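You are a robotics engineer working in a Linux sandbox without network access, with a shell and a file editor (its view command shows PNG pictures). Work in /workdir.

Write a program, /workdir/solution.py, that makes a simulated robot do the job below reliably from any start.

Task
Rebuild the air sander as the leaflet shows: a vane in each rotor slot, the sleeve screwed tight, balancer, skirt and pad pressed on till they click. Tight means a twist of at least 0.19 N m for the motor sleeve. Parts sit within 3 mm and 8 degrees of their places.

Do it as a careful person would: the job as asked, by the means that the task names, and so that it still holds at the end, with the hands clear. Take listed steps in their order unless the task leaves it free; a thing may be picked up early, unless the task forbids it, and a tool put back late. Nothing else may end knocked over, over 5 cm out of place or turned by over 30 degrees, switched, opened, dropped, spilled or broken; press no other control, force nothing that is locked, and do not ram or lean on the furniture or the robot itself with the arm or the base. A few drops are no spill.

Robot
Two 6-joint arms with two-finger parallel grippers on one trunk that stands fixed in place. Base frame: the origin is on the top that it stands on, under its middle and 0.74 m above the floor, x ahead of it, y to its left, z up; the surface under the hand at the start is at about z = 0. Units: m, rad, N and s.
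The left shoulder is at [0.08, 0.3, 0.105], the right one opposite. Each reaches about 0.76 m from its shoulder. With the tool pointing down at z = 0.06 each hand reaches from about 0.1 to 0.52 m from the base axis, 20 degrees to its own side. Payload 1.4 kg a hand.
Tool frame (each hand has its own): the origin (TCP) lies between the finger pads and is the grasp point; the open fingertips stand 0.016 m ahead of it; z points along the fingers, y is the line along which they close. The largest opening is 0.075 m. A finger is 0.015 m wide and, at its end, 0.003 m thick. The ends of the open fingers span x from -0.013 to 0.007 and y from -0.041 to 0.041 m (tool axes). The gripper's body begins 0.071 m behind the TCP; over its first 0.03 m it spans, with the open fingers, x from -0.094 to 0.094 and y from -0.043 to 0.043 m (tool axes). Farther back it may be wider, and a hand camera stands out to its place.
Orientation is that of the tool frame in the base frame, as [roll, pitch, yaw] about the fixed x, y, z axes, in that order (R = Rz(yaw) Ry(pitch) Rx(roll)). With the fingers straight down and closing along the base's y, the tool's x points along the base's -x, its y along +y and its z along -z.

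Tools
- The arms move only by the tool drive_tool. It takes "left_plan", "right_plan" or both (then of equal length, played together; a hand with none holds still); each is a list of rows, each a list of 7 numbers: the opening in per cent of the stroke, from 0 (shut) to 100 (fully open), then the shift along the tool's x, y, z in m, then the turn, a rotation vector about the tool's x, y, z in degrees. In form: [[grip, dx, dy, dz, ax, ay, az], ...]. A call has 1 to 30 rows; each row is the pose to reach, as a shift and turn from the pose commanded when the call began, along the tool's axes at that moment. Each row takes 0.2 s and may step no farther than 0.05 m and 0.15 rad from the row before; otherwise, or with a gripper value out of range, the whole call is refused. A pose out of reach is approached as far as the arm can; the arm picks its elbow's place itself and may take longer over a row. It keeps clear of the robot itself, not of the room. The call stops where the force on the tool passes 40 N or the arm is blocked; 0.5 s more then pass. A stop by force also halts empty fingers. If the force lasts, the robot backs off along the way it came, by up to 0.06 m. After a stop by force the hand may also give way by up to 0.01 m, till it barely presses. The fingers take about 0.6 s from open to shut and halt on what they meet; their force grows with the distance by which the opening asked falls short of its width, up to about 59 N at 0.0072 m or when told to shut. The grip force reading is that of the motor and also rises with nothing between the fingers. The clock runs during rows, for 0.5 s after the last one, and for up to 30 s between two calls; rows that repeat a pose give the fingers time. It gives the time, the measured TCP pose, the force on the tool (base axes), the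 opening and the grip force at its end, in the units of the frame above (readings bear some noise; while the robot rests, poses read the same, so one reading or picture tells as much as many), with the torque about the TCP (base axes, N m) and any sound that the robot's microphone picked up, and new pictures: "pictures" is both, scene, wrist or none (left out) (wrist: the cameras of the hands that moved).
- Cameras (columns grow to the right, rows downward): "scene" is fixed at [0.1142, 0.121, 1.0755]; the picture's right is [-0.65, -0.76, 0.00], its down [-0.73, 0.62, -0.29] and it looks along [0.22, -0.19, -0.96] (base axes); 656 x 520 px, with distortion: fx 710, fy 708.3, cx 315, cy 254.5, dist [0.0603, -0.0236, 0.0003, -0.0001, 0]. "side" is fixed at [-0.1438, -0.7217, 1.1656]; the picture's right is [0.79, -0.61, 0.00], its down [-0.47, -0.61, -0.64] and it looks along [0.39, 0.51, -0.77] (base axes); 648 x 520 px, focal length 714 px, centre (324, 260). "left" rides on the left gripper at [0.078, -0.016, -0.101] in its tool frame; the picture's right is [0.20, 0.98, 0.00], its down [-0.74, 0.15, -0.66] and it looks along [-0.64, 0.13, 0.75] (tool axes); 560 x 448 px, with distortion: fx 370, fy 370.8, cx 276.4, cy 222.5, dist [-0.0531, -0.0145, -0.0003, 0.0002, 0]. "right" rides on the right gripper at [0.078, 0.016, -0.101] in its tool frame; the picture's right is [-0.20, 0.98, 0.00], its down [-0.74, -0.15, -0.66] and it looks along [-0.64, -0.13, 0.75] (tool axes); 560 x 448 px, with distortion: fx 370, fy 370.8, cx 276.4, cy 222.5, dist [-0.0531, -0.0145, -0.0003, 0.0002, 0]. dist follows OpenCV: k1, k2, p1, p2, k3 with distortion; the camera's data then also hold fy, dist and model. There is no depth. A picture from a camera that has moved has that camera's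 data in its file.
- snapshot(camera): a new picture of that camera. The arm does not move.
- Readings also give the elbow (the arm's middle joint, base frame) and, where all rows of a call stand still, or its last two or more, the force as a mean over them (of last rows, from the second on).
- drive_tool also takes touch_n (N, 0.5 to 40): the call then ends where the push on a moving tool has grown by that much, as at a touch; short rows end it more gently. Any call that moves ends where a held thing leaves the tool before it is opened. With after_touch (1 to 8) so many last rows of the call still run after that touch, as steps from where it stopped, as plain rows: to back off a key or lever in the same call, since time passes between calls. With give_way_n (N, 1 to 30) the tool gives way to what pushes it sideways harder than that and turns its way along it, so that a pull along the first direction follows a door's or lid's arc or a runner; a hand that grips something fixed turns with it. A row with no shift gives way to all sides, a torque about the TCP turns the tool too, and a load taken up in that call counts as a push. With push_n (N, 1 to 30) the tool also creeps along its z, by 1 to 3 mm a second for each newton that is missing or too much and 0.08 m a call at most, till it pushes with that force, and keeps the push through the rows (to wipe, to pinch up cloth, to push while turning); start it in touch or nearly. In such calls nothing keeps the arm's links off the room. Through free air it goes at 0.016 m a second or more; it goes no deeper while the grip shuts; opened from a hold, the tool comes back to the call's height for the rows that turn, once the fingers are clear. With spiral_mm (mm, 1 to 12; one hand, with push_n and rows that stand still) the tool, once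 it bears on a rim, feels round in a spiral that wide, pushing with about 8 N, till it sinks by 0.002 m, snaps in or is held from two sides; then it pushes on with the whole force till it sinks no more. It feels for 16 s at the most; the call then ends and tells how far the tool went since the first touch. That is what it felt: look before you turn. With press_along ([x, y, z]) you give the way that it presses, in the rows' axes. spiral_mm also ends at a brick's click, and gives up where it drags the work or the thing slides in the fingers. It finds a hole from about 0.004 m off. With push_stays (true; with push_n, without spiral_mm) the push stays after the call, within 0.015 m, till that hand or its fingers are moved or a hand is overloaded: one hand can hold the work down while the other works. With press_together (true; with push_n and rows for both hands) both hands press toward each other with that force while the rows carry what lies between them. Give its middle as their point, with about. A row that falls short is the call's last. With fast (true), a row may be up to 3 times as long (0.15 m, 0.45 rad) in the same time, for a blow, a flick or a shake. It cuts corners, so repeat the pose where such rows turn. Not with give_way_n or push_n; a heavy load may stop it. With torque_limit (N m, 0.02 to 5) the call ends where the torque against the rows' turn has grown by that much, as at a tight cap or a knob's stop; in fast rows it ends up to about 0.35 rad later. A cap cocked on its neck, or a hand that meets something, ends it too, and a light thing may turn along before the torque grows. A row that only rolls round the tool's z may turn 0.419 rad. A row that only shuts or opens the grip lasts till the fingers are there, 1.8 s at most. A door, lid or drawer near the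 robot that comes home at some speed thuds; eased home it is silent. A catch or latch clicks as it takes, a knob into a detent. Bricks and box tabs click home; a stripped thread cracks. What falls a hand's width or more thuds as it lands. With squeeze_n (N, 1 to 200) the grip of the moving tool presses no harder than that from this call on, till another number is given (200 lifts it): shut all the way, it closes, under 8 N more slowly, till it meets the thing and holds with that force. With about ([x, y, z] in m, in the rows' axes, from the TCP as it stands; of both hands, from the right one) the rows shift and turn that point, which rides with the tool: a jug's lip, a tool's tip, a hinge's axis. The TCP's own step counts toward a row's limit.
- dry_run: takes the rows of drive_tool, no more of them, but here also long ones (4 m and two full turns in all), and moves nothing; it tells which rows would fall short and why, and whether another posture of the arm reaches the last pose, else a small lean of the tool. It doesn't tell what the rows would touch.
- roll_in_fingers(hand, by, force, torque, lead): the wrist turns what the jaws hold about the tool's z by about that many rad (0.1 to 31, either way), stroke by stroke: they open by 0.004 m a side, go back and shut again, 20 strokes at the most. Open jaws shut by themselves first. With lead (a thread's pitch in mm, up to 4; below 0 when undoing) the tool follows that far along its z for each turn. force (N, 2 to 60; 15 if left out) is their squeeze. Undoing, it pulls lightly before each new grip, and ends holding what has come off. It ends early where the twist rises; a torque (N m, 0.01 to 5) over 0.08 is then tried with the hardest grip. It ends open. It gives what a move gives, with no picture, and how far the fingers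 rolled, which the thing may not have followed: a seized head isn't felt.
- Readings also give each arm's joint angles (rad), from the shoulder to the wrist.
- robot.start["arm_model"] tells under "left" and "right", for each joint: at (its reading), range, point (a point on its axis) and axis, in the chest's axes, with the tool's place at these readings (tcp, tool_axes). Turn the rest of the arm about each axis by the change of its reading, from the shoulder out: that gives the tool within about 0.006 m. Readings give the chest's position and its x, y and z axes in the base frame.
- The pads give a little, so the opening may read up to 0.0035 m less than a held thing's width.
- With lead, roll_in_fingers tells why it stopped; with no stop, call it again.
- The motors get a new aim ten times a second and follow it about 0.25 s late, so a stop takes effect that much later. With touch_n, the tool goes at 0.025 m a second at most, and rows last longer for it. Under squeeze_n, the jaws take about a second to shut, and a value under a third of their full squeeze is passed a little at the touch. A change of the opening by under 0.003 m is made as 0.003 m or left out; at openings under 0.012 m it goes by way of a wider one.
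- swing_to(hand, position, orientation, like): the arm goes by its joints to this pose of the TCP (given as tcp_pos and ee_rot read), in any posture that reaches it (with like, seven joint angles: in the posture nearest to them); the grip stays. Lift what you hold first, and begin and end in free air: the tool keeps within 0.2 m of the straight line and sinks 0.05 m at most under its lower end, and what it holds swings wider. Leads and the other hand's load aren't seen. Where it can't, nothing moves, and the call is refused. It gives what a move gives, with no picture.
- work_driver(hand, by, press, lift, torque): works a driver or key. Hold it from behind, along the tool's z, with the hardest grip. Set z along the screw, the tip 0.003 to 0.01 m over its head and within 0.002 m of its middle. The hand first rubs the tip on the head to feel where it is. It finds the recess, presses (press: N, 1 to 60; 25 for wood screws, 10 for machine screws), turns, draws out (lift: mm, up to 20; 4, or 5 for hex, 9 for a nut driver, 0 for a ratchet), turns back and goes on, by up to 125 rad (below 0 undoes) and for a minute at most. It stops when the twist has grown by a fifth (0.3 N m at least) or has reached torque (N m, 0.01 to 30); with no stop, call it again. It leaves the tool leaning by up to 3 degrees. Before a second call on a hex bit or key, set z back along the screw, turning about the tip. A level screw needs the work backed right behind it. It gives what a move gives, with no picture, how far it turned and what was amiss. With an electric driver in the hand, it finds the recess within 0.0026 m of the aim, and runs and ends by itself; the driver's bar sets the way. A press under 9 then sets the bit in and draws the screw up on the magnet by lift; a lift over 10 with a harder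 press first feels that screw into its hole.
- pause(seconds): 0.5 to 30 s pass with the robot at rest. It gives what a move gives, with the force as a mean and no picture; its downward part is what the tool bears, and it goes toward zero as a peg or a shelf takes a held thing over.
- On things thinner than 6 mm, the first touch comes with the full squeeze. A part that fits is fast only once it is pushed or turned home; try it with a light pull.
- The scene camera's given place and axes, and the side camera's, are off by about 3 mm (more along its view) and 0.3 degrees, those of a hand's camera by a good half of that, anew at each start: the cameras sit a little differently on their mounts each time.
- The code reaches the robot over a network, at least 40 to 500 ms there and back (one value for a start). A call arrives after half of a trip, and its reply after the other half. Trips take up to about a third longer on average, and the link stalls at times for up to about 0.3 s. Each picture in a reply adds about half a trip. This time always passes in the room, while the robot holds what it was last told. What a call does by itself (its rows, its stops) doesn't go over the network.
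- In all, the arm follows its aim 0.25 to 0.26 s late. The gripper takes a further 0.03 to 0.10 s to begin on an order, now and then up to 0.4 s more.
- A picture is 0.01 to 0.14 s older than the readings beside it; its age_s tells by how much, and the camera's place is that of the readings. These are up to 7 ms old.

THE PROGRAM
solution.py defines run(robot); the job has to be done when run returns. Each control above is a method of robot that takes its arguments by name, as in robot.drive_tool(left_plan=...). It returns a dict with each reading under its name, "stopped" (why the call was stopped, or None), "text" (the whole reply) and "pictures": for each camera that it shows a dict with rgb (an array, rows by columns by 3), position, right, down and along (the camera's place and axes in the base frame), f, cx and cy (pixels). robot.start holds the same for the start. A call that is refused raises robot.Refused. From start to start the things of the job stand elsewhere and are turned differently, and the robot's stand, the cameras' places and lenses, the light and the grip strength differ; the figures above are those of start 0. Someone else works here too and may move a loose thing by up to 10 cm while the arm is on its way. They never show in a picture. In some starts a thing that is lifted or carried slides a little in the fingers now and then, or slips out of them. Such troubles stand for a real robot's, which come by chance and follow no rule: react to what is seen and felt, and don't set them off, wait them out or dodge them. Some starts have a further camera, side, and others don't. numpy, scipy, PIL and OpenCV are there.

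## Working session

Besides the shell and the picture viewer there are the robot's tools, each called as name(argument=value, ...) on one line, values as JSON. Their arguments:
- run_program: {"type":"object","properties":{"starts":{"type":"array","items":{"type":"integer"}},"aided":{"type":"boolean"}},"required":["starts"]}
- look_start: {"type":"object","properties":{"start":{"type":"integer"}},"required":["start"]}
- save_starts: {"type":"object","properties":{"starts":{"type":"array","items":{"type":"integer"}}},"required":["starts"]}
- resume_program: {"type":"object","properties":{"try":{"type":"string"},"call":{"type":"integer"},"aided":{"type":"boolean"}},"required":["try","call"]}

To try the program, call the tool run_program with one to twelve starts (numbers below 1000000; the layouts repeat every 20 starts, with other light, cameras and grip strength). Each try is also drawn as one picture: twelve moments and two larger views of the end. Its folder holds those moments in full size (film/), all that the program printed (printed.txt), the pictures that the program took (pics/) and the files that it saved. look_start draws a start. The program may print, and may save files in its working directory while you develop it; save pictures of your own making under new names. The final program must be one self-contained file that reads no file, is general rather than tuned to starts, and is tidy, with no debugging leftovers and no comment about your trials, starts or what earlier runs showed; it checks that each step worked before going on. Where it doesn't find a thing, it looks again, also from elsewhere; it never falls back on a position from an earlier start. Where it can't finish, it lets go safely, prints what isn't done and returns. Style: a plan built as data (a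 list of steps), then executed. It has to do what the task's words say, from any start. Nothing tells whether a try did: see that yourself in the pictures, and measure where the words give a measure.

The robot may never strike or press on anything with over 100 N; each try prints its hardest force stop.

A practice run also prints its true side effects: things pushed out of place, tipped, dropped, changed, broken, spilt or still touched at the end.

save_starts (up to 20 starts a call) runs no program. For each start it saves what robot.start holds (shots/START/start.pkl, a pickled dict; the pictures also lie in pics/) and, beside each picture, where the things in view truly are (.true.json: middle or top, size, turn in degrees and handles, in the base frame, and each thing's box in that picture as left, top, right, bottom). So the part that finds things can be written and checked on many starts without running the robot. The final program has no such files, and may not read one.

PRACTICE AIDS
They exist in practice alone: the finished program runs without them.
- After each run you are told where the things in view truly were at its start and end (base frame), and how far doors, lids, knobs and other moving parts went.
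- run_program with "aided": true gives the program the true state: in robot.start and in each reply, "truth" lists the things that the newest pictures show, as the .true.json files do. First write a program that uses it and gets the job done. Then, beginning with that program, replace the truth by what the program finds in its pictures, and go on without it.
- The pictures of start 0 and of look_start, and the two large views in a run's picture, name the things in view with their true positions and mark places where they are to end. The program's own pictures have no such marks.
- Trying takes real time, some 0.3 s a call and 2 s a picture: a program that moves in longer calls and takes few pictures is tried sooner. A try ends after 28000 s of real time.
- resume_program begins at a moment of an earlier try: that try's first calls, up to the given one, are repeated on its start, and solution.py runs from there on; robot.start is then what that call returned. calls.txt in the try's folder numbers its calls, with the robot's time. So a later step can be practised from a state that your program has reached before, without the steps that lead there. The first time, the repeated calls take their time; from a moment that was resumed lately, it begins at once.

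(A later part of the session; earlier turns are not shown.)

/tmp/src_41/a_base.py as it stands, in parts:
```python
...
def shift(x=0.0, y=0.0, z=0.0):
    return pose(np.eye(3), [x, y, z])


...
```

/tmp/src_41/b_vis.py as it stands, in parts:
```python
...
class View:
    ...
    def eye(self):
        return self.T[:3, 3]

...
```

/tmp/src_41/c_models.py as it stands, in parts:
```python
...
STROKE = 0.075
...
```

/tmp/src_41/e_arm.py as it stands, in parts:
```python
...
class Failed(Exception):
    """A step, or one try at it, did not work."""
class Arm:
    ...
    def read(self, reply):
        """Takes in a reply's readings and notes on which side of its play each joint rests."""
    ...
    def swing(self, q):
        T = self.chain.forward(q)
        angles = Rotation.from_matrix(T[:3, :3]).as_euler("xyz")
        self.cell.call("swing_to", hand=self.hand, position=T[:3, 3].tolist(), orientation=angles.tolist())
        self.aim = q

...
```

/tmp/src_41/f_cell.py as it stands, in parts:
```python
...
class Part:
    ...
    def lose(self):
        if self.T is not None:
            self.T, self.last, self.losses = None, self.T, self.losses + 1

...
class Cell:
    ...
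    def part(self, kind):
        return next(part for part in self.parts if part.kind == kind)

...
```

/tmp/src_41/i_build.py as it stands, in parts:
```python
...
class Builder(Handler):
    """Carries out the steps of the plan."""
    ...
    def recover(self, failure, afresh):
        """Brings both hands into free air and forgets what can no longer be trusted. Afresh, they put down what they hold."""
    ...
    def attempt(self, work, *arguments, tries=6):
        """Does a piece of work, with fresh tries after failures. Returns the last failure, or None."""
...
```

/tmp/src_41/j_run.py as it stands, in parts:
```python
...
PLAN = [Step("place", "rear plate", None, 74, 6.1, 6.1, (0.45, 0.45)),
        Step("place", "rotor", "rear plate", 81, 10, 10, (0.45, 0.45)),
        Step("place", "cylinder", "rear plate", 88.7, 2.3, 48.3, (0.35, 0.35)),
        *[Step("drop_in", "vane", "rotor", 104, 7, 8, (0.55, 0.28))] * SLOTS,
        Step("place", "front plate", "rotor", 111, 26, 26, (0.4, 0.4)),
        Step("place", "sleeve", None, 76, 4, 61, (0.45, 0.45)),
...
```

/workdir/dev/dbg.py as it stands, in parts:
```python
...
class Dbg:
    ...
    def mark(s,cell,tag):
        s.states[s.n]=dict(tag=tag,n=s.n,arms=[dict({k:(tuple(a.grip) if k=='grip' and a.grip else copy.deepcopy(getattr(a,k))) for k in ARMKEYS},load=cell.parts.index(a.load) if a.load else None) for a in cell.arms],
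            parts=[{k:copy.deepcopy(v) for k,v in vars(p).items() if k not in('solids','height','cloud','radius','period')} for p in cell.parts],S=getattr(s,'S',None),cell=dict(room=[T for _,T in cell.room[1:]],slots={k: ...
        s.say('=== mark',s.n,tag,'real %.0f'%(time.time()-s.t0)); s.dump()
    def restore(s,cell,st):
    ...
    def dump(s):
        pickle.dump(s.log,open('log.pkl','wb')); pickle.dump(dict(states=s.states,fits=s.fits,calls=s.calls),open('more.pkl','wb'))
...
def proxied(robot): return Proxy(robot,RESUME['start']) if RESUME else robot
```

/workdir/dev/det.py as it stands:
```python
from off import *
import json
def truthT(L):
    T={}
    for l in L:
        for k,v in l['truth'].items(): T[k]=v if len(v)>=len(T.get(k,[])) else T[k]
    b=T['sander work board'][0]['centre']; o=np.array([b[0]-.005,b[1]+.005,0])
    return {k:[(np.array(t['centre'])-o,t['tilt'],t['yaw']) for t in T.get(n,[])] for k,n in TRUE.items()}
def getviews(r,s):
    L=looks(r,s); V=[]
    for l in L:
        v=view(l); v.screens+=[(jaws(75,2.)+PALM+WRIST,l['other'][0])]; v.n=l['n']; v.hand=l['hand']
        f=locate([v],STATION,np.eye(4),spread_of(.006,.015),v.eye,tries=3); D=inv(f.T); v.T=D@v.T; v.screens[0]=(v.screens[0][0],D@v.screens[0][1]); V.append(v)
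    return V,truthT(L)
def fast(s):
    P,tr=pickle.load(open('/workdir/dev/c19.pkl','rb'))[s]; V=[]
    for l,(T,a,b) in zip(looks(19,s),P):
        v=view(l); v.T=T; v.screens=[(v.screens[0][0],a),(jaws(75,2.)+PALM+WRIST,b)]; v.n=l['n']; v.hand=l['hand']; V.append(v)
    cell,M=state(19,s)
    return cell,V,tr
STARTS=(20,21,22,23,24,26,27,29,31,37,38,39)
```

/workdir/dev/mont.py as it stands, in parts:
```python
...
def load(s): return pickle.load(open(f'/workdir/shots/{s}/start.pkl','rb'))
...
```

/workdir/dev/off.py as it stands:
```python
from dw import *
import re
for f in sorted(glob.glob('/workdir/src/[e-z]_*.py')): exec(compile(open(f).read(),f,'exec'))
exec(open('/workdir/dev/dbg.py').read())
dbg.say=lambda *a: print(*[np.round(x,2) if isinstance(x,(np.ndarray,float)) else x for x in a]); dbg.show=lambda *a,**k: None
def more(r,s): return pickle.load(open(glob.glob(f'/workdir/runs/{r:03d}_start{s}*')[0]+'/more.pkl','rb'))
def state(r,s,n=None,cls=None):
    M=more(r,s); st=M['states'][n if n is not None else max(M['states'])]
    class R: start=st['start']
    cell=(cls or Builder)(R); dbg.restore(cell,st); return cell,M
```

```bash
cd /workdir/dev; cp ../solution.py /tmp/final_43.py; sed -n 1,45p ../src/e_arm.py; grep -n "def send" -A32 ../src/e_arm.py; grep -n "def swing" -A14 ../src/e_arm.py
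```

```text
# For each joint: its stiffness (N m/rad), and in rad how far it trails its aim either way, its play and its scatter.
STIFFNESS = np.array([80.0, 80, 80, 10, 10, 10])
LAG = np.array([[7.5, 16, 13, 17, 14.5, 16], [-7.5, -19, -19, -17, -14.5, -16]]) * 1e-3
SLACK = np.array([3, 1, 1, 1, 2, 1]) * 1e-3
JITTER = np.array([4.5, 2.5, 2.5, 2.2, 6, 2.0]) * 1e-3
ROW_SHIFT, ROW_TURN, ROWS = 0.047, 0.14, 30


class Failed(Exception):
    """A step, or one try at it, did not work."""


class Arm:
    """One arm: what its motors aim at, how they lag, and what the pictures have shown of its true pose."""

    def __init__(self, cell, hand):
        self.cell, self.hand, self.chain = cell, hand, Chain(cell.robot.start, hand)
        self.side = 1 if hand == "left" else -1
        self.q = self.aim = None
        self.lag, self.slack, self.driven = LAG.copy(), np.zeros(6), np.zeros(6)
        self.base, self.tip, self.local, self.mount = np.eye(4), np.eye(4), np.eye(4), MOUNT[hand]
        self.offset, self.play = np.zeros(6), -np.array([3, 0, 0, 0, 2, 1]) * 1e-3
        self.cov = np.diag(np.r_[[0.02] * 6, [0.003] * 6, [0.005] * 3, [0.05] * 3, [0.008, 0.008, 0.004], [0.01] * 3] ** 2)
        self.opening, self.gap = STROKE, STROKE
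        self.load, self.grip, self.hold, self.weight = None, None, None, 0.0

    def read(self, reply):
        """Takes in a reply's readings and notes on which side of its play each joint rests."""
        R = Rotation.from_euler("xyz", reply[self.hand + "_ee_rot"]).as_matrix()
        q, _ = self.chain.inverse(pose(R, reply[self.hand + "_tcp_pos"]), np.array(reply[self.hand + "_joint angles"])[JOINTS])
        if self.q is not None:
            step = q - self.q
            real = (np.abs(step) > 0.004) | (self.driven * step > 0.001)
            self.slack = np.clip(self.slack + step * real / SLACK, -1, 1)
        self.driven = np.zeros(6)
        self.q, self.gap = q, max(reply[self.hand + "_finger_gap"], 0.0)

    # Where the tool truly is, in the station's frame.

    def model(self, q):
        return self.base @ self.chain.forward(q + self.offset + self.play * self.slack) @ self.tip

    def pose(self, q=None):
        return self.local @ self.model(self.q if q is None else q)

105:    def send(self, aims, leeway=0.12, **options):
106-        """Has the motors aim at these postures one row after another."""
107-        steps = [self.aim]
108-        for aim in np.clip(aims, *self.chain.range.T):
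109-            a, b = self.chain.forward(np.array([steps[-1], aim]))
110-            size = max(np.linalg.norm(b[:3, 3] - a[:3, 3]) / ROW_SHIFT,
111-                       np.linalg.norm(rotvec(a[:3, :3].T @ b[:3, :3])) / ROW_TURN)
112-            steps += list(np.linspace(steps[-1], aim, 2 if size < 1 else int(size * 1.1) + 2)[1:])
113-        for first in range(1, len(steps), ROWS):
114-            chunk = np.array(steps[first:first + ROWS])
115-            rows = inv(self.chain.forward(self.aim)) @ self.chain.forward(chunk)
116-            plan = np.c_[np.full(len(rows), self.opening / STROKE * 100), rows[:, :3, 3], rotvec(rows[:, :3, :3]) / DEG]
117-            reply = self.cell.call("drive_tool", pictures="none", **{self.hand + "_plan": plan.tolist()}, **options)
118-            self.aim = chunk[-1]
119-            if reply["stopped"] or np.abs(self.aim - self.q).max() > leeway:
120-                self.swing(self.q)
121-                raise Failed(f"the {self.hand} arm was stopped: {reply['stopped'] or 'it fell short'}")
122-
123-    def swing(self, q):
124-        T = self.chain.forward(q)
125-        angles = Rotation.from_matrix(T[:3, :3]).as_euler("xyz")
126-        self.cell.call("swing_to", hand=self.hand, position=T[:3, 3].tolist(), orientation=angles.tolist())
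127-        self.aim = q
128-
129-    def follow(self, path, wait=2, free=True):
130-        """Moves through the postures, aiming ahead of each joint by its friction. Small steps in free air teach that friction."""
131-        path, start = np.array(path), self.q
132-        aims, way = [], np.zeros(6)
133-        for step, q in zip(np.diff(np.r_[[start], path], axis=0), path):
134-            way = np.where(np.abs(step) > 1e-4, np.sign(step), way)
135-            aims.append(q + self.lead(way) + self.bearing(q))
136-        self.driven = way
137-        self.send(aims + aims[-1:] * wait, 0.12 if free else 0.6)
123:    def swing(self, q):
124-        T = self.chain.forward(q)
125-        angles = Rotation.from_matrix(T[:3, :3]).as_euler("xyz")
126-        self.cell.call("swing_to", hand=self.hand, position=T[:3, 3].tolist(), orientation=angles.tolist())
127-        self.aim = q
128-
129-    def follow(self, path, wait=2, free=True):
130-        """Moves through the postures, aiming ahead of each joint by its friction. Small steps in free air teach that friction."""
131-        path, start = np.array(path), self.q
132-        aims, way = [], np.zeros(6)
133-        for step, q in zip(np.diff(np.r_[[start], path], axis=0), path):
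134-            way = np.where(np.abs(step) > 1e-4, np.sign(step), way)
135-            aims.append(q + self.lead(way) + self.bearing(q))
136-        self.driven = way
137-        self.send(aims + aims[-1:] * wait, 0.12 if free else 0.6)
```

```bash
cd /workdir/dev; cat > y6.py <<'E'
def run(robot):
    b=Builder(proxied(robot)); dbg.restore(b,RESUME); dbg.n=80
    try:
        for a in b.arms:
            a.read(robot.start); a.local=np.eye(4); a.opening=min(a.gap,STROKE); a.swing(a.q)
        p=b.part('rotor'); p.T=shift(.08,-.08,.06); p.lose()
        b.recover(Failed('x'),False)
        failure=b.attempt(b.place,PLAN[1],tries=4)
        print('failure',failure); dbg.mark(b,'END')
    except Exception:
        import traceback; dbg.say('CRASH',traceback.format_exc()); print("CRASH")
    finally: dbg.dump(); print('real %.0f'%(time.time()-dbg.t0))
E
./mk y6.py 42 211 76
```

```text
(no output)
```

resume_program(try="041_start211", call=80)

```text
start 211: the program ran to its end; ended at 302 s after 89 calls; force stops 0; side effects: none; picture: runs/043_start211/film.png
truly, at the start (base frame, m): rear end plate middle [0.257, 0.243, 0.021], turned 48.0 degrees; rotor middle [0.461, -0.06, 0.04], turned 98.0 degrees; motor cylinder middle [0.533, 0.342, 0.02], turned 77.0 degrees; vane middle [0.465, 0.33, 0.022], turned -90.0 degrees; vane middle [0.465, 0.292, 0.022], turned -90.0 degrees; vane middle [0.465, 0.254, 0.022], turned -90.0 degrees; vane middle [0.465, 0.216, 0.022], turned -90.0 degrees; vane middle [0.465, 0.178, 0.022], turned -90.0 degrees; front end plate middle [0.283, -0.228, 0.018], turned -6.0 degrees; motor sleeve middle [0.475, -0.182, 0.039], turned 69.0 degrees; balancer middle [0.405, -0.241, 0.022], turned 50.0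 degrees; dust skirt middle [0.375, -0.319, 0.021], turned 147.0 degrees; sanding pad middle [0.48, -0.308, 0.023], turned 56.0 degrees; sander work board middle [0.365, 0.03, 0.012], turned -90.0 degrees; clamped sander body middle [0.36, 0.023, 0.046], turned -90.0 degrees; leaflet middle [0.643, 0.008, 0.133], turned -91.0 degrees
truly, at the end (base frame, m): rear end plate middle [0.36, 0.035, 0.083], turned 54.0 degrees; rotor middle [0.36, 0.036, 0.109], turned -21.0 degrees; motor cylinder middle [0.533, 0.342, 0.02], turned 76.0 degrees; vane middle [0.465, 0.33, 0.022], turned -90.0 degrees; vane middle [0.465, 0.292, 0.022], turned -90.0 degrees; vane middle [0.465, 0.254, 0.022], turned -90.0 degrees; vane middle [0.465, 0.216, 0.022], turned -90.0 degrees; vane middle [0.465, 0.178, 0.022], turned -90.0 degrees; front end plate middle [0.279, -0.218, 0.018], turned -7.0 degrees; motor sleeve middle [0.475, -0.182, 0.039], turned 69.0 degrees; balancer middle [0.405, -0.241, 0.022], turned 50.0 degrees; dust skirt middle [0.375, -0.319, 0.021], turned 147.0 degrees; sanding pad middle [0.48, -0.308, 0.023], turned 56.0 degrees; clamped sander body middle [0.36, 0.023, 0.046], turned -90.0 degrees; sander work board middle [0.365, 0.03, 0.012], turned -90.0 degrees; leaflet middle [0.643, 0.008, 0.133], turned -91.0 degrees
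failure None
real 527
```

```bash
cd /workdir/dev; cp /tmp/final_43.py ../solution.py; ./lg 43 211 0 200 | grep -v align | cut -c1-170; export OMP_NUM_THREADS=1 OPENBLAS_NUM_THREADS=1; python3 - <<'E'
from det import *
import pickle
L=pickle.load(open('/workdir/runs/043_start211/log.pkl','rb'))
for l in L:
    print(l['n'],l['hand'],np.round(l['tool'][:3,3],3),np.round(l['tool'][:3,2],2),[np.round(T[:3,3],3) for k,T,s in l['parts'] if k=='front plate' and T is not None])
E
md5sum ../solution.py
```

```text
[87 164s] sight rotor 0.67 33 64
[87 164s] sits? rotor [98.97 93.24 60.6 ] 77.67 False
[87 164s] plan rotor right stopover lean 66 15.4 0.02 [0.57 0.75 1.14 1.14 1.71 0.81] [ 0.62 -0.08 2.25 0.82 1.17 -1.2 ]
[90 178s] sight rotor 0.62 1 82
[103 200s] shut rotor 26.8 57.9
[105 202s] hold [-20.83 -0.89 19.15] gap 26.8
[111 215s] plan rotor right direct lean 48 5.17 0.02 [0.04 0.13 2.4 0.81 0.87 1.27] [ 0.83 0.12 1.86 0.34 1.57 -0.02]
[115 229s] sight rotor 0.64 1 52
[142 266s] shut rotor 8.5 51.7
[144 267s] hold [23.26 -0.83 44.41] gap 8.5
[148 282s] === mark 148 rotor above real 463
[163 297s] sunk -1.77 [ 1.18 21.5 -3.94 -15.7 4.71 4.07]
[165 297s] seen [ -0.19 0.54 -0.18 -13.72 -2.59 19.46]
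[169 301s] sits? rotor [0.36 0.62 0.45] 0.42 False
[169 301s] === mark 169 END real 527
87 right [ 0.02 -0.12  0.21] [ 0.3   0.19 -0.94] [array([-0.08, -0.26,  0.01])]
90 right [ 0.07 -0.08  0.07] [ 0.19 -0.05 -0.98] [array([-0.08, -0.26,  0.01])]
92 right [ 0.08 -0.09  0.04] [ 0.19 -0.05 -0.98] [array([-0.08, -0.26,  0.01])]
98 right [ 0.07 -0.09  0.04] [ 0.18 -0.05 -0.98] [array([-0.08, -0.26,  0.01])]
101 right [ 0.07 -0.09  0.04] [ 0.18 -0.05 -0.98] [array([-0.08, -0.26,  0.01])]
105 right [ 0.08 -0.09  0.06] [ 0.18 -0.05 -0.98] [array([-0.08, -0.26,  0.01])]
107 right [-0.11 -0.17  0.05] [-0.08  0.39 -0.92] [array([-0.08, -0.26,  0.01])]
115 right [-0.1  -0.22  0.06] [-0.17  0.64 -0.75] [array([-0.08, -0.26,  0.01])]
117 right [-0.1  -0.19  0.04] [-0.22  0.64 -0.74] [array([-0.08, -0.26,  0.01])]
123 right [-0.1  -0.19  0.04] [-0.24  0.65 -0.72] [array([-0.08, -0.26,  0.01])]
129 right [-0.1  -0.19  0.04] [-0.23  0.65 -0.73] [array([-0.08, -0.26,  0.01])]
135 right [-0.1  -0.19  0.04] [-0.24  0.65 -0.72] [array([-0.08, -0.26,  0.01])]
144 right [-0.1  -0.19  0.06] [-0.2   0.66 -0.72] [array([-0.08, -0.26,  0.01])]
149 right [-0.01 -0.01  0.14] [ 0.49  0.53 -0.69] [array([-0.08, -0.26,  0.01])]
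150 left [-0.11  0.09  0.12] [ 0.51 -0.47 -0.72] [array([-0.08, -0.26,  0.01])]
152 right [-0.01 -0.01  0.14] [ 0.49  0.54 -0.68] [array([-0.08, -0.26,  0.01])]
153 left [-0.11  0.09  0.12] [ 0.51 -0.47 -0.72] [array([-0.08, -0.26,  0.01])]
155 right [-0.01 -0.01  0.14] [ 0.5   0.54 -0.68] [array([-0.08, -0.26,  0.01])]
156 left [-0.11  0.09  0.12] [ 0.51 -0.47 -0.72] [array([-0.08, -0.26,  0.01])]
158 right [-0.01 -0.01  0.14] [ 0.5   0.54 -0.68] [array([-0.08, -0.26,  0.01])]
159 left [-0.11  0.09  0.12] [ 0.51 -0.46 -0.73] [array([-0.08, -0.26,  0.01])]
161 right [-0.01 -0.01  0.14] [ 0.5   0.55 -0.67] [array([-0.08, -0.26,  0.01])]
162 left [-0.11  0.09  0.12] [ 0.51 -0.46 -0.73] [array([-0.08, -0.26,  0.01])]
164 right [-0.01 -0.01  0.13] [ 0.49  0.53 -0.69] [array([-0.08, -0.26,  0.01])]
165 left [-0.11  0.09  0.12] [ 0.51 -0.46 -0.73] [array([-0.08, -0.26,  0.01])]
168 right [-0.03 -0.02  0.16] [ 0.49  0.54 -0.69] [array([-0.08, -0.26,  0.01])]
169 left [-0.11  0.09  0.12] [ 0.51 -0.46 -0.73] [array([-0.08, -0.26,  0.01])]
14eecddff9543060ba20ef13852bb614  ../solution.py
```

View /workdir/runs/043_start211/film.png

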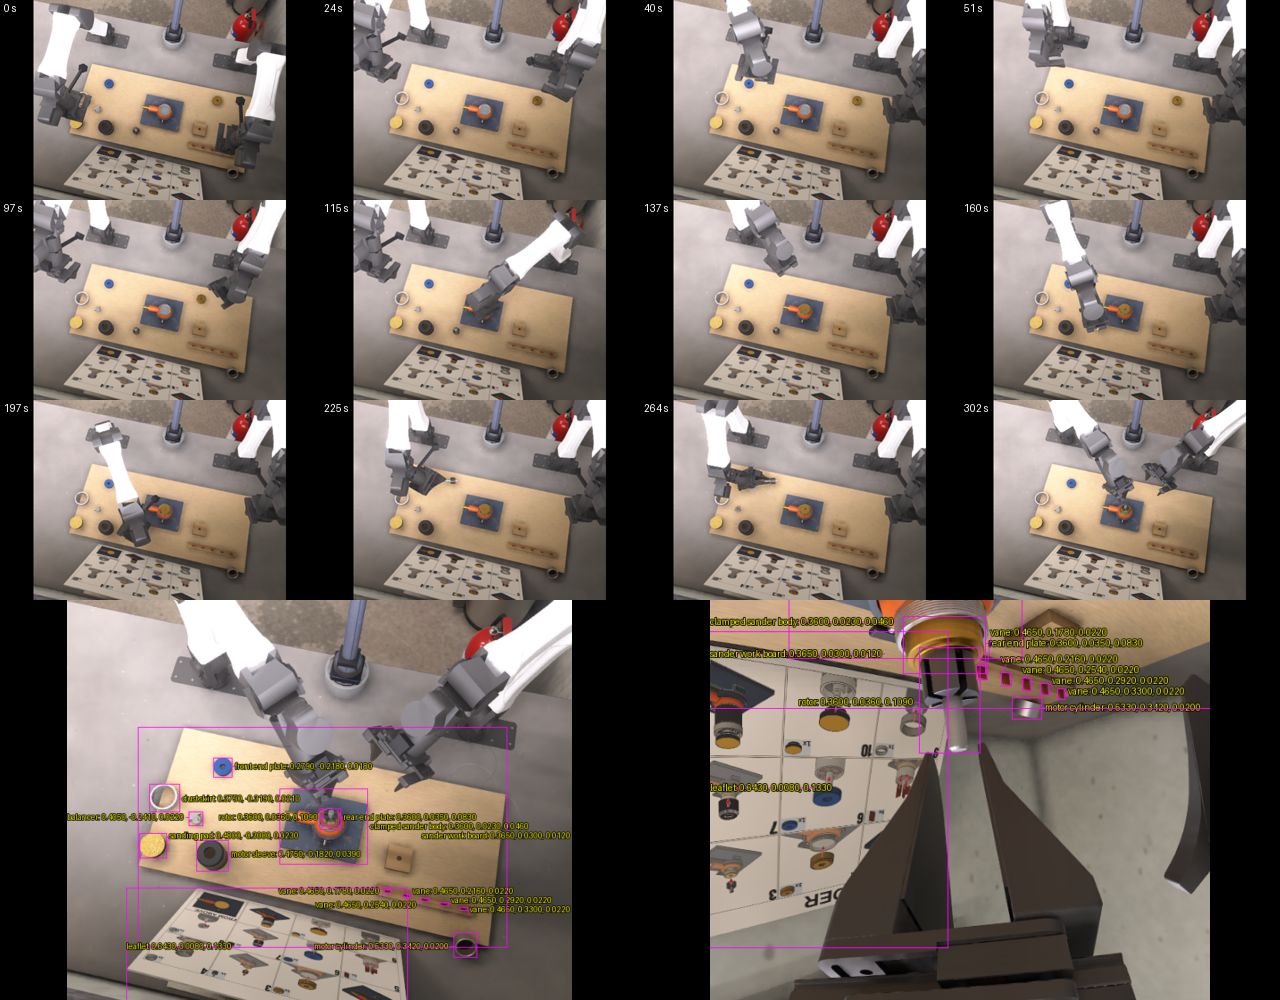

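run_program(starts=[222,226,227,229,231,236,238,239])

```text
start 222: the program ran to its end; ended at 916 s after 707 calls; force stops 0; side effects: none; picture: runs/044_start222/film.png
truly, at the start (base frame, m): rear end plate middle [0.178, -0.032, 0.021], turned 84.0 degrees; rotor middle [0.438, 0.031, 0.04], turned 28.0 degrees; motor cylinder middle [0.36, 0.319, 0.023], turned 41.0 degrees; vane middle [0.415, 0.38, 0.022], turned -90.0 degrees; vane middle [0.415, 0.342, 0.022], turned -90.0 degrees; vane middle [0.415, 0.304, 0.022], turned -90.0 degrees; vane middle [0.415, 0.266, 0.022], turned -90.0 degrees; vane middle [0.415, 0.228, 0.022], turned -90.0 degrees; front end plate middle [0.211, 0.143, 0.018], turned -178.0 degrees; motor sleeve middle [0.374, -0.054, 0.039], turned -179.0 degrees; balancer middle [0.27, -0.25, 0.022], turned 141.0 degrees; dust skirt middle [0.339, -0.322, 0.009], turned -48.0 degrees; sanding pad middle [0.46, -0.177, 0.023], turned 7.0 degrees; sander work board middle [0.315, 0.08, 0.012], turned -90.0 degrees; clamped sander body middle [0.31, 0.073, 0.046], turned -90.0 degrees; leaflet middle [0.597, 0.127, 0.133], turned -89.0 degrees
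truly, at the end (base frame, m): rear end plate middle [0.31, 0.085, 0.083], turned 100.0 degrees; rotor middle [0.31, 0.085, 0.109], turned 145.0 degrees; motor cylinder middle [0.31, 0.084, 0.1], turned 10.0 degrees; vane middle [0.3, 0.091, 0.101], turned 147.0 degrees; vane middle [0.313, 0.095, 0.101], turned 77.0 degrees; vane middle [0.301, 0.078, 0.101], turned 42.0 degrees; front end plate middle [0.31, 0.085, 0.117], turned 149.0 degrees; motor sleeve middle [0.31, 0.085, 0.098], turned 168.0 degrees; balancer middle [0.31, 0.088, 0.137], turned -90.0 degrees; dust skirt middle [0.31, 0.085, 0.128], turned 11.0 degrees; sanding pad middle [0.31, 0.083, 0.15], turned 38.0 degrees; clamped sander body middle [0.31, 0.073, 0.046], turned -90.0 degrees; sander work board middle [0.315, 0.08, 0.012], turned -90.0 degrees; leaflet middle [0.597, 0.127, 0.133], turned -89.0 degrees
The sander is rebuilt.

start 226: the program ran to its end; ended at 1273 s after 759 calls; force stops 0; side effects: none; picture: runs/044_start226/film.png
truly, at the start (base frame, m): rear end plate middle [0.243, 0.098, 0.021], turned 29.0 degrees; rotor middle [0.467, 0.183, 0.04], turned 161.0 degrees; motor cylinder middle [0.412, 0.428, 0.023], turned -180.0 degrees; vane middle [0.465, 0.342, 0.022], turned -90.0 degrees; vane middle [0.465, 0.304, 0.022], turned -90.0 degrees; vane middle [0.465, 0.266, 0.022], turned -90.0 degrees; vane middle [0.465, 0.228, 0.022], turned -90.0 degrees; front end plate middle [0.242, -0.147, 0.018], turned 28.0 degrees; motor sleeve middle [0.477, -0.047, 0.039], turned 13.0 degrees; balancer middle [0.389, -0.176, 0.022], turned 77.0 degrees; dust skirt middle [0.418, -0.321, 0.009], turned 178.0 degrees; sanding pad middle [0.334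, -0.295, 0.017], turned 54.0 degrees; clamped sander body middle [0.36, 0.073, 0.046], turned -90.0 degrees; sander work board middle [0.365, 0.08, 0.012], turned -90.0 degrees; leaflet middle [0.637, 0.08, 0.133], turned -90.0 degrees
truly, at the end (base frame, m): rear end plate middle [0.361, 0.085, 0.083], turned 43.0 degrees; rotor middle [0.36, 0.085, 0.109], turned -76.0 degrees; motor cylinder middle [0.361, 0.085, 0.1], turned 133.0 degrees; front end plate middle [0.36, 0.085, 0.117], turned 77.0 degrees; motor sleeve middle [0.36, 0.085, 0.098], turned 27.0 degrees; balancer middle [0.36, 0.088, 0.137], turned -91.0 degrees; dust skirt middle [0.36, 0.085, 0.128], turned -104.0 degrees; sanding pad middle [0.36, 0.084, 0.15], turned 129.0 degrees; clamped sander body middle [0.36, 0.073, 0.046], turned -90.0 degrees; sander work board middle [0.365, 0.08, 0.012], turned -90.0 degrees; leaflet middle [0.637, 0.08, 0.133], turned -90.0 degrees
The sander is rebuilt.

start 227: the program ran to its end; ended at 1085 s after 723 calls; force stops 0; side effects: none; picture: runs/044_start227/film.png
truly, at the start (base frame, m): rear end plate middle [0.217, 0.181, 0.021], turned 147.0 degrees; rotor middle [0.478, 0.184, 0.04], turned 116.0 degrees; motor cylinder middle [0.387, 0.415, 0.023], turned -81.0 degrees; vane middle [0.465, 0.38, 0.022], turned -90.0 degrees; vane middle [0.465, 0.342, 0.022], turned -90.0 degrees; vane middle [0.465, 0.304, 0.022], turned -90.0 degrees; vane middle [0.465, 0.266, 0.022], turned -90.0 degrees; vane middle [0.465, 0.228, 0.022], turned -90.0 degrees; front end plate middle [0.306, -0.251, 0.018], turned -127.0 degrees; motor sleeve middle [0.453, -0.079, 0.039], turned -26.0 degrees; balancer middle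 [0.384, -0.211, 0.022], turned 144.0 degrees; dust skirt middle [0.523, -0.21, 0.021], turned 18.0 degrees; sanding pad middle [0.351, -0.328, 0.011], turned -5.0 degrees; clamped sander body middle [0.36, 0.073, 0.046], turned -90.0 degrees; sander work board middle [0.365, 0.08, 0.012], turned -90.0 degrees; leaflet middle [0.643, 0.083, 0.133], turned -89.0 degrees
truly, at the end (base frame, m): rear end plate middle [0.36, 0.085, 0.083], turned 115.0 degrees; motor cylinder middle [0.36, 0.085, 0.1], turned -113.0 degrees; vane middle [0.349, 0.089, 0.101], turned 161.0 degrees; vane middle [0.36, 0.096, 0.101], turned 94.0 degrees; vane middle [0.353, 0.075, 0.101], turned 59.0 degrees; vane middle [0.367, 0.076, 0.101], turned 130.0 degrees; front end plate middle [0.36, 0.085, 0.117], turned -66.0 degrees; motor sleeve middle [0.36, 0.085, 0.098], turned -11.0 degrees; balancer middle [0.36, 0.088, 0.137], turned -90.0 degrees; dust skirt middle [0.36, 0.085, 0.128], turned 51.0 degrees; sanding pad middle [0.36, 0.084, 0.15], turned 40.0 degrees; clamped sander body middle [0.36, 0.073, 0.046], turned -90.0 degrees; sander work board middle [0.365, 0.08, 0.012], turned -90.0 degrees; leaflet middle [0.643, 0.083, 0.133], turned -89.0 degrees
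The sander is rebuilt.

start 229: the program ran to its end; ended at 1207 s after 864 calls; force stops 0; side effects: none; picture: runs/044_start229/film.png
truly, at the start (base frame, m): rear end plate middle [0.244, -0.046, 0.021], turned -69.0 degrees; rotor middle [0.329, 0.266, 0.026], turned 88.0 degrees; motor cylinder middle [0.387, 0.384, 0.023], turned 62.0 degrees; vane middle [0.465, 0.38, 0.022], turned -90.0 degrees; vane middle [0.465, 0.342, 0.022], turned -90.0 degrees; vane middle [0.465, 0.304, 0.022], turned -90.0 degrees; vane middle [0.465, 0.266, 0.022], turned -90.0 degrees; vane middle [0.465, 0.228, 0.022], turned -90.0 degrees; front end plate middle [0.292, -0.174, 0.018], turned -66.0 degrees; motor sleeve middle [0.486, -0.093, 0.039], turned -155.0 degrees; balancer middle [0.314, -0.292, 0.016], turned 24.0 degrees; dust skirt middle [0.388, -0.287, 0.019], turned 103.0 degrees; sanding pad middle [0.482, -0.274, 0.023], turned 83.0 degrees; clamped sander body middle [0.36, 0.073, 0.046], turned -90.0 degrees; sander work board middle [0.365, 0.08, 0.012], turned -90.0 degrees; leaflet middle [0.638, 0.022, 0.133], turned -90.0 degrees
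truly, at the end (base frame, m): rear end plate middle [0.36, 0.085, 0.083], turned -54.0 degrees; rotor middle [0.36, 0.085, 0.109], turned 0.0 degrees; motor cylinder middle [0.361, 0.085, 0.1], turned -2.0 degrees; front end plate middle [0.361, 0.085, 0.117], turned -49.0 degrees; motor sleeve middle [0.36, 0.085, 0.098], turned -141.0 degrees; balancer middle [0.36, 0.088, 0.137], turned -87.0 degrees; dust skirt middle [0.36, 0.085, 0.128], turned -168.0 degrees; sanding pad middle [0.361, 0.083, 0.15], turned 126.0 degrees; clamped sander body middle [0.36, 0.073, 0.046], turned -90.0 degrees; sander work board middle [0.365, 0.08, 0.012], turned -90.0 degrees; leaflet middle [0.638, 0.022, 0.133], turned -90.0 degrees
The sander is rebuilt.

start 231: the program ran to its end; ended at 1186 s after 837 calls; force stops 0; side effects: none; picture: runs/044_start231/film.png
truly, at the start (base frame, m): rear end plate middle [0.257, 0.243, 0.021], turned 48.0 degrees; rotor middle [0.461, -0.06, 0.04], turned 98.0 degrees; motor cylinder middle [0.533, 0.342, 0.02], turned 77.0 degrees; vane middle [0.465, 0.33, 0.022], turned -90.0 degrees; vane middle [0.465, 0.292, 0.022], turned -90.0 degrees; vane middle [0.465, 0.254, 0.022], turned -90.0 degrees; vane middle [0.465, 0.216, 0.022], turned -90.0 degrees; vane middle [0.465, 0.178, 0.022], turned -90.0 degrees; front end plate middle [0.283, -0.228, 0.018], turned -6.0 degrees; motor sleeve middle [0.475, -0.182, 0.039], turned 69.0 degrees; balancer middle [0.405, -0.241, 0.022], turned 50.0 degrees; dust skirt middle [0.375, -0.319, 0.021], turned 147.0 degrees; sanding pad middle [0.48, -0.308, 0.023], turned 56.0 degrees; sander work board middle [0.365, 0.03, 0.012], turned -90.0 degrees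; clamped sander body middle [0.36, 0.023, 0.046], turned -90.0 degrees; leaflet middle [0.643, 0.008, 0.133], turned -91.0 degrees
truly, at the end (base frame, m): rear end plate middle [0.36, 0.035, 0.083], turned -12.0 degrees; motor cylinder middle [0.36, 0.035, 0.1], turned 32.0 degrees; front end plate middle [0.36, 0.035, 0.117], turned 6.0 degrees; motor sleeve middle [0.36, 0.035, 0.098], turned 101.0 degrees; balancer middle [0.36, 0.038, 0.137], turned -90.0 degrees; dust skirt middle [0.36, 0.035, 0.128], turned -167.0 degrees; sanding pad middle [0.36, 0.033, 0.15], turned 102.0 degrees; clamped sander body middle [0.36, 0.023, 0.046], turned -90.0 degrees; sander work board middle [0.365, 0.03, 0.012], turned -90.0 degrees
The sander is rebuilt.

start 236: the program ran to its end; ended at 1185 s after 728 calls; force stops 0; side effects: none; picture: runs/044_start236/film.png
truly, at the start (base frame, m): rear end plate middle [0.269, 0.269, 0.021], turned 95.0 degrees; rotor middle [0.327, 0.227, 0.026], turned 87.0 degrees; motor cylinder middle [0.333, 0.406, 0.023], turned 97.0 degrees; vane middle [0.465, 0.342, 0.022], turned -90.0 degrees; vane middle [0.465, 0.304, 0.022], turned -90.0 degrees; vane middle [0.465, 0.266, 0.022], turned -90.0 degrees; front end plate middle [0.254, 0.048, 0.018], turned -154.0 degrees; motor sleeve middle [0.41, -0.085, 0.039], turned -90.0 degrees; balancer middle [0.33, -0.209, 0.022], turned -107.0 degrees; dust skirt middle [0.46, -0.203, 0.021], turned -65.0 degrees; sanding pad middle [0.391, -0.323, 0.011], turned 105.0 degrees; clamped sander body middle [0.36, 0.073, 0.046], turned -90.0 degrees; sander work board middle [0.365, 0.08, 0.012], turned -90.0 degrees; leaflet middle [0.637, 0.08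, 0.133], turned -90.0 degrees
truly, at the end (base frame, m): rear end plate middle [0.361, 0.085, 0.083], turned 110.0 degrees; rotor middle [0.361, 0.085, 0.109], turned 63.0 degrees; motor cylinder middle [0.361, 0.085, 0.1], turned 55.0 degrees; front end plate middle [0.361, 0.085, 0.117], turned -138.0 degrees; motor sleeve middle [0.36, 0.085, 0.098], turned -68.0 degrees; balancer middle [0.361, 0.088, 0.137], turned -91.0 degrees; dust skirt middle [0.36, 0.085, 0.128], turned -22.0 degrees; sanding pad middle [0.361, 0.084, 0.15], turned 161.0 degrees; clamped sander body middle [0.36, 0.073, 0.046], turned -90.0 degrees; sander work board middle [0.365, 0.08, 0.012], turned -90.0 degrees; leaflet middle [0.637, 0.08, 0.133], turned -90.0 degrees
The sander is rebuilt.

start 238: the program ran to its end; ended at 1083 s after 689 calls; force stops 0; side effects: none; picture: runs/044_start238/film.png
truly, at the start (base frame, m): rear end plate middle [0.229, 0.271, 0.021], turned 77.0 degrees; rotor middle [0.322, 0.256, 0.026], turned -180.0 degrees; motor cylinder middle [0.358, 0.398, 0.02], turned -11.0 degrees; vane middle [0.415, 0.33, 0.022], turned -90.0 degrees; vane middle [0.415, 0.292, 0.022], turned -90.0 degrees; vane middle [0.415, 0.254, 0.022], turned -90.0 degrees; vane middle [0.415, 0.216, 0.022], turned -90.0 degrees; vane middle [0.415, 0.178, 0.022], turned -90.0 degrees; front end plate middle [0.205, 0.064, 0.018], turned 175.0 degrees; motor sleeve middle [0.273, -0.119, 0.039], turned 21.0 degrees; balancer middle [0.391, -0.381, 0.01], turned 160.0 degrees; dust skirt middle [0.385, -0.22, 0.021], turned -90.0 degrees; sanding pad middle [0.32, -0.34, 0.019], turned 106.0 degrees; sander work board middle [0.315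, 0.03, 0.012], turned -90.0 degrees; clamped sander body middle [0.31, 0.023, 0.046], turned -90.0 degrees; leaflet middle [0.589, 0.044, 0.133], turned -89.0 degrees
truly, at the end (base frame, m): rear end plate middle [0.31, 0.035, 0.083], turned 16.0 degrees; rotor middle [0.31, 0.035, 0.109], turned -148.0 degrees; motor cylinder middle [0.31, 0.035, 0.1], turned -122.0 degrees; vane middle [0.321, 0.035, 0.101], turned -179.0 degrees; vane middle [0.313, 0.024, 0.101], turned 109.0 degrees; front end plate middle [0.31, 0.035, 0.117], turned -171.0 degrees; motor sleeve middle [0.31, 0.035, 0.098], turned 34.0 degrees; balancer middle [0.31, 0.038, 0.137], turned -88.0 degrees; dust skirt middle [0.31, 0.035, 0.128], turned -44.0 degrees; sanding pad middle [0.31, 0.034, 0.15], turned -147.0 degrees; clamped sander body middle [0.31, 0.023, 0.046], turned -90.0 degrees; sander work board middle [0.315, 0.03, 0.012], turned -90.0 degrees; leaflet middle [0.589, 0.044, 0.133], turned -89.0 degrees
The sander is rebuilt.

start 239: the program ran to its end; ended at 1273 s after 722 calls; force stops 0; side effects: none; picture: runs/044_start239/film.png
truly, at the start (base frame, m): rear end plate middle [0.176, -0.075, 0.021], turned 157.0 degrees; rotor middle [0.378, 0.078, 0.026], turned 48.0 degrees; motor cylinder middle [0.318, 0.251, 0.023], turned -104.0 degrees; vane middle [0.415, 0.28, 0.022], turned -90.0 degrees; vane middle [0.415, 0.242, 0.022], turned -90.0 degrees; vane middle [0.415, 0.204, 0.022], turned -90.0 degrees; vane middle [0.415, 0.166, 0.022], turned -90.0 degrees; vane middle [0.415, 0.128, 0.022], turned -90.0 degrees; front end plate middle [0.204, -0.3, 0.018], turned -116.0 degrees; motor sleeve middle [0.415, -0.163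, 0.039], turned -52.0 degrees; balancer middle [0.279, -0.309, 0.022], turned 2.0 degrees; dust skirt middle [0.317, -0.402, 0.016], turned 132.0 degrees; sanding pad middle [0.474, -0.282, 0.023], turned 29.0 degrees; clamped sander body middle [0.31, -0.027, 0.046], turned -90.0 degrees; sander work board middle [0.315, -0.02, 0.012], turned -90.0 degrees; leaflet middle [0.595, -0.016, 0.133], turned -89.0 degrees
truly, at the end (base frame, m): rear end plate middle [0.31, -0.014, 0.083], turned 143.0 degrees; rotor middle [0.311, -0.015, 0.109], turned 56.0 degrees; motor cylinder middle [0.311, -0.014, 0.1], turned -136.0 degrees; front end plate middle [0.311, -0.014, 0.117], turned -116.0 degrees; motor sleeve middle [0.31, -0.015, 0.098], turned -23.0 degrees; balancer middle [0.311, -0.012, 0.137], turned -92.0 degrees; dust skirt middle [0.31, -0.015, 0.128], turned -158.0 degrees; sanding pad middle [0.311, -0.016, 0.15], turned 75.0 degrees; clamped sander body middle [0.31, -0.027, 0.046], turned -90.0 degrees; sander work board middle [0.315, -0.02, 0.012], turned -90.0 degrees; leaflet middle [0.595, -0.016, 0.133], turned -89.0 degrees
The sander is rebuilt.
```

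```bash
cd /workdir/dev; export OMP_NUM_THREADS=1; timeout 100 python3 vz.py 41 215:0.36,-0.015 218:0.31,0.035; cp ../v/a.png ../v/b0.png; timeout 200 python3 vz.py 44 222:0.31,0.085 226:0.36,0.085 227:0.36,0.085 229:0.36,0.085 231:0.36,0.035 236:0.36,0.085 238:0.31,0.035 239:0.31,-0.015; python3 -c "
import cv2,numpy as np
cv2.imwrite('/workdir/v/c.png',np.vstack([cv2.imread('/workdir/v/a.png'),cv2.imread('/workdir/v/b0.png')]))"; cd ../runs; for d in 041_start215 041_start218 044_start*; do echo "$d swings: $(grep swing_to $d/calls.txt | awk '{printf "%s@%s ",$1,$2}')"; done; md5sum ../solution.py 044_start222/solution.py
```

```text
041_start215 swings: 1@1.5 2@2.7 
041_start218 swings: 1@1.6 2@3.1 
044_start222 swings: 1@1.4 2@2.6 
044_start226 swings: 1@1.5 2@3.0 
044_start227 swings: 1@1.4 2@2.8 
044_start229 swings: 1@1.4 2@2.6 692@982.1 
044_start231 swings: 1@1.4 2@2.6 646@888.1 667@945.6 
044_start236 swings: 1@1.5 2@2.9 79@161.9 
044_start238 swings: 1@1.4 2@2.8 
044_start239 swings: 1@1.6 2@3.2 
14eecddff9543060ba20ef13852bb614  ../solution.py
14eecddff9543060ba20ef13852bb614  044_start222/solution.py
```

View /workdir/v/c.png

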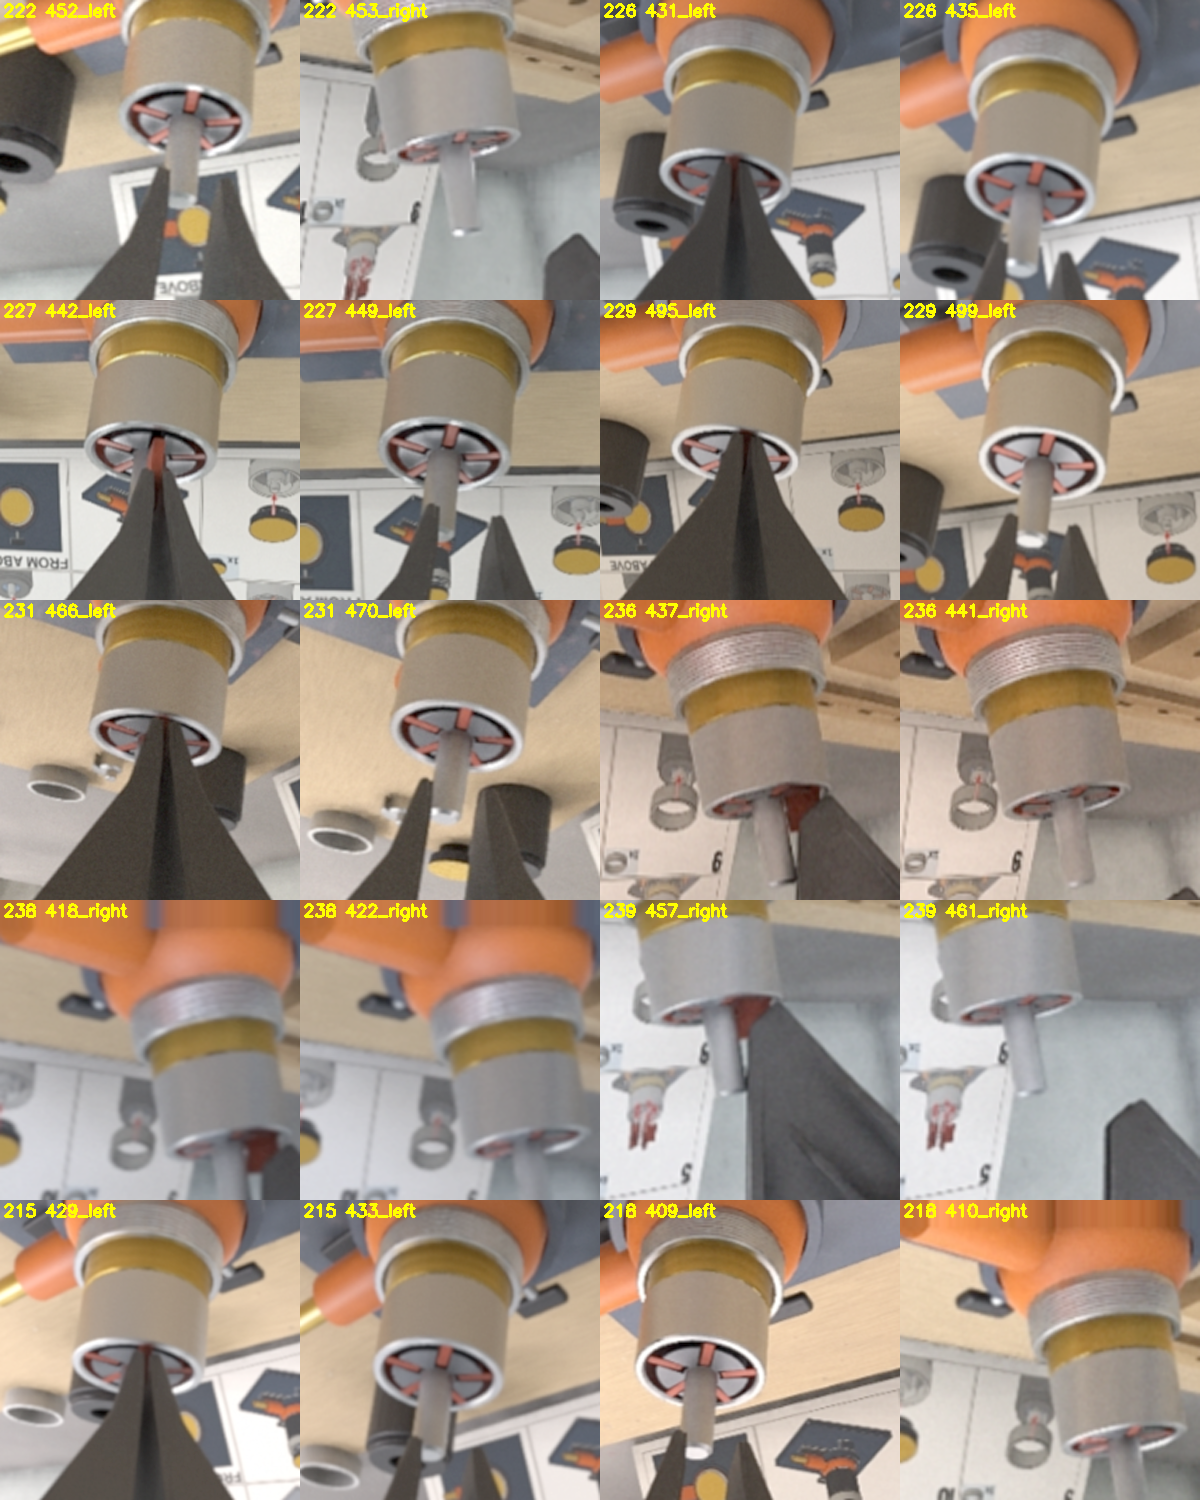

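```bash
cd /workdir/runs; python3 - <<'E'
import cv2,numpy as np,json,glob,os
def crop(p,P,half):
    j=json.load(open(p[:-4]+'.json')); R=np.array([j['right'],j['down'],j['along']]); X=R@(np.array(P)-j['position'])
    u,v=X[:2]/X[2]*j['f']+[j['cx'],j['cy']]; h=int(half*j['f']/X[2])
    return cv2.resize(cv2.getRectSubPix(cv2.imread(p),(2*h,2*h),(float(u),float(v))),(300,240),interpolation=cv2.INTER_CUBIC)
def lab(t,s): t=t.copy(); cv2.putText(t,s,(3,16),0,.55,(0,255,255),2); return t
rows=[[lab(crop(f'044_start{s}/pics/{n}_left.png',P,.045),f'{s} {n}') for s,n,P in((236,440,(.36,.085,.112)),(238,421,(.31,.035,.112)),(239,460,(.31,-.015,.112)))]+[np.zeros((240,300,3),np.uint8)]]
for s,c in((229,692),(231,646),(231,667),(236,79)):
    d=f'044_start{s}'; snaps=[int(l.split()[0]) for l in open(d+'/calls.txt') if 'snapshot' in l]
    pics=sorted([p for p in glob.glob(d+'/pics/*.png') if not os.path.basename(p).startswith('000')],key=lambda p:int(os.path.basename(p).split('_')[0]))
    k=sum(n<c for n in snaps); print(s,c,len(snaps),len(pics),snaps[k-1:k+3])
    rows.append([lab(cv2.resize(cv2.imread(pics[i])[::-1,::-1],(300,240),interpolation=cv2.INTER_AREA),f'{s} call {snaps[i]}') for i in range(k-1,k+3)])
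cv2.imwrite('/workdir/v/c.png',np.vstack([np.hstack(r) for r in rows]))
E
```

```text
229 692 363 363 [689, 696, 700, 702]
231 646 342 342 [643, 650, 654, 656]
231 667 342 342 [664, 669, 671, 673]
236 79 308 308 [77, 84, 87, 89]
```

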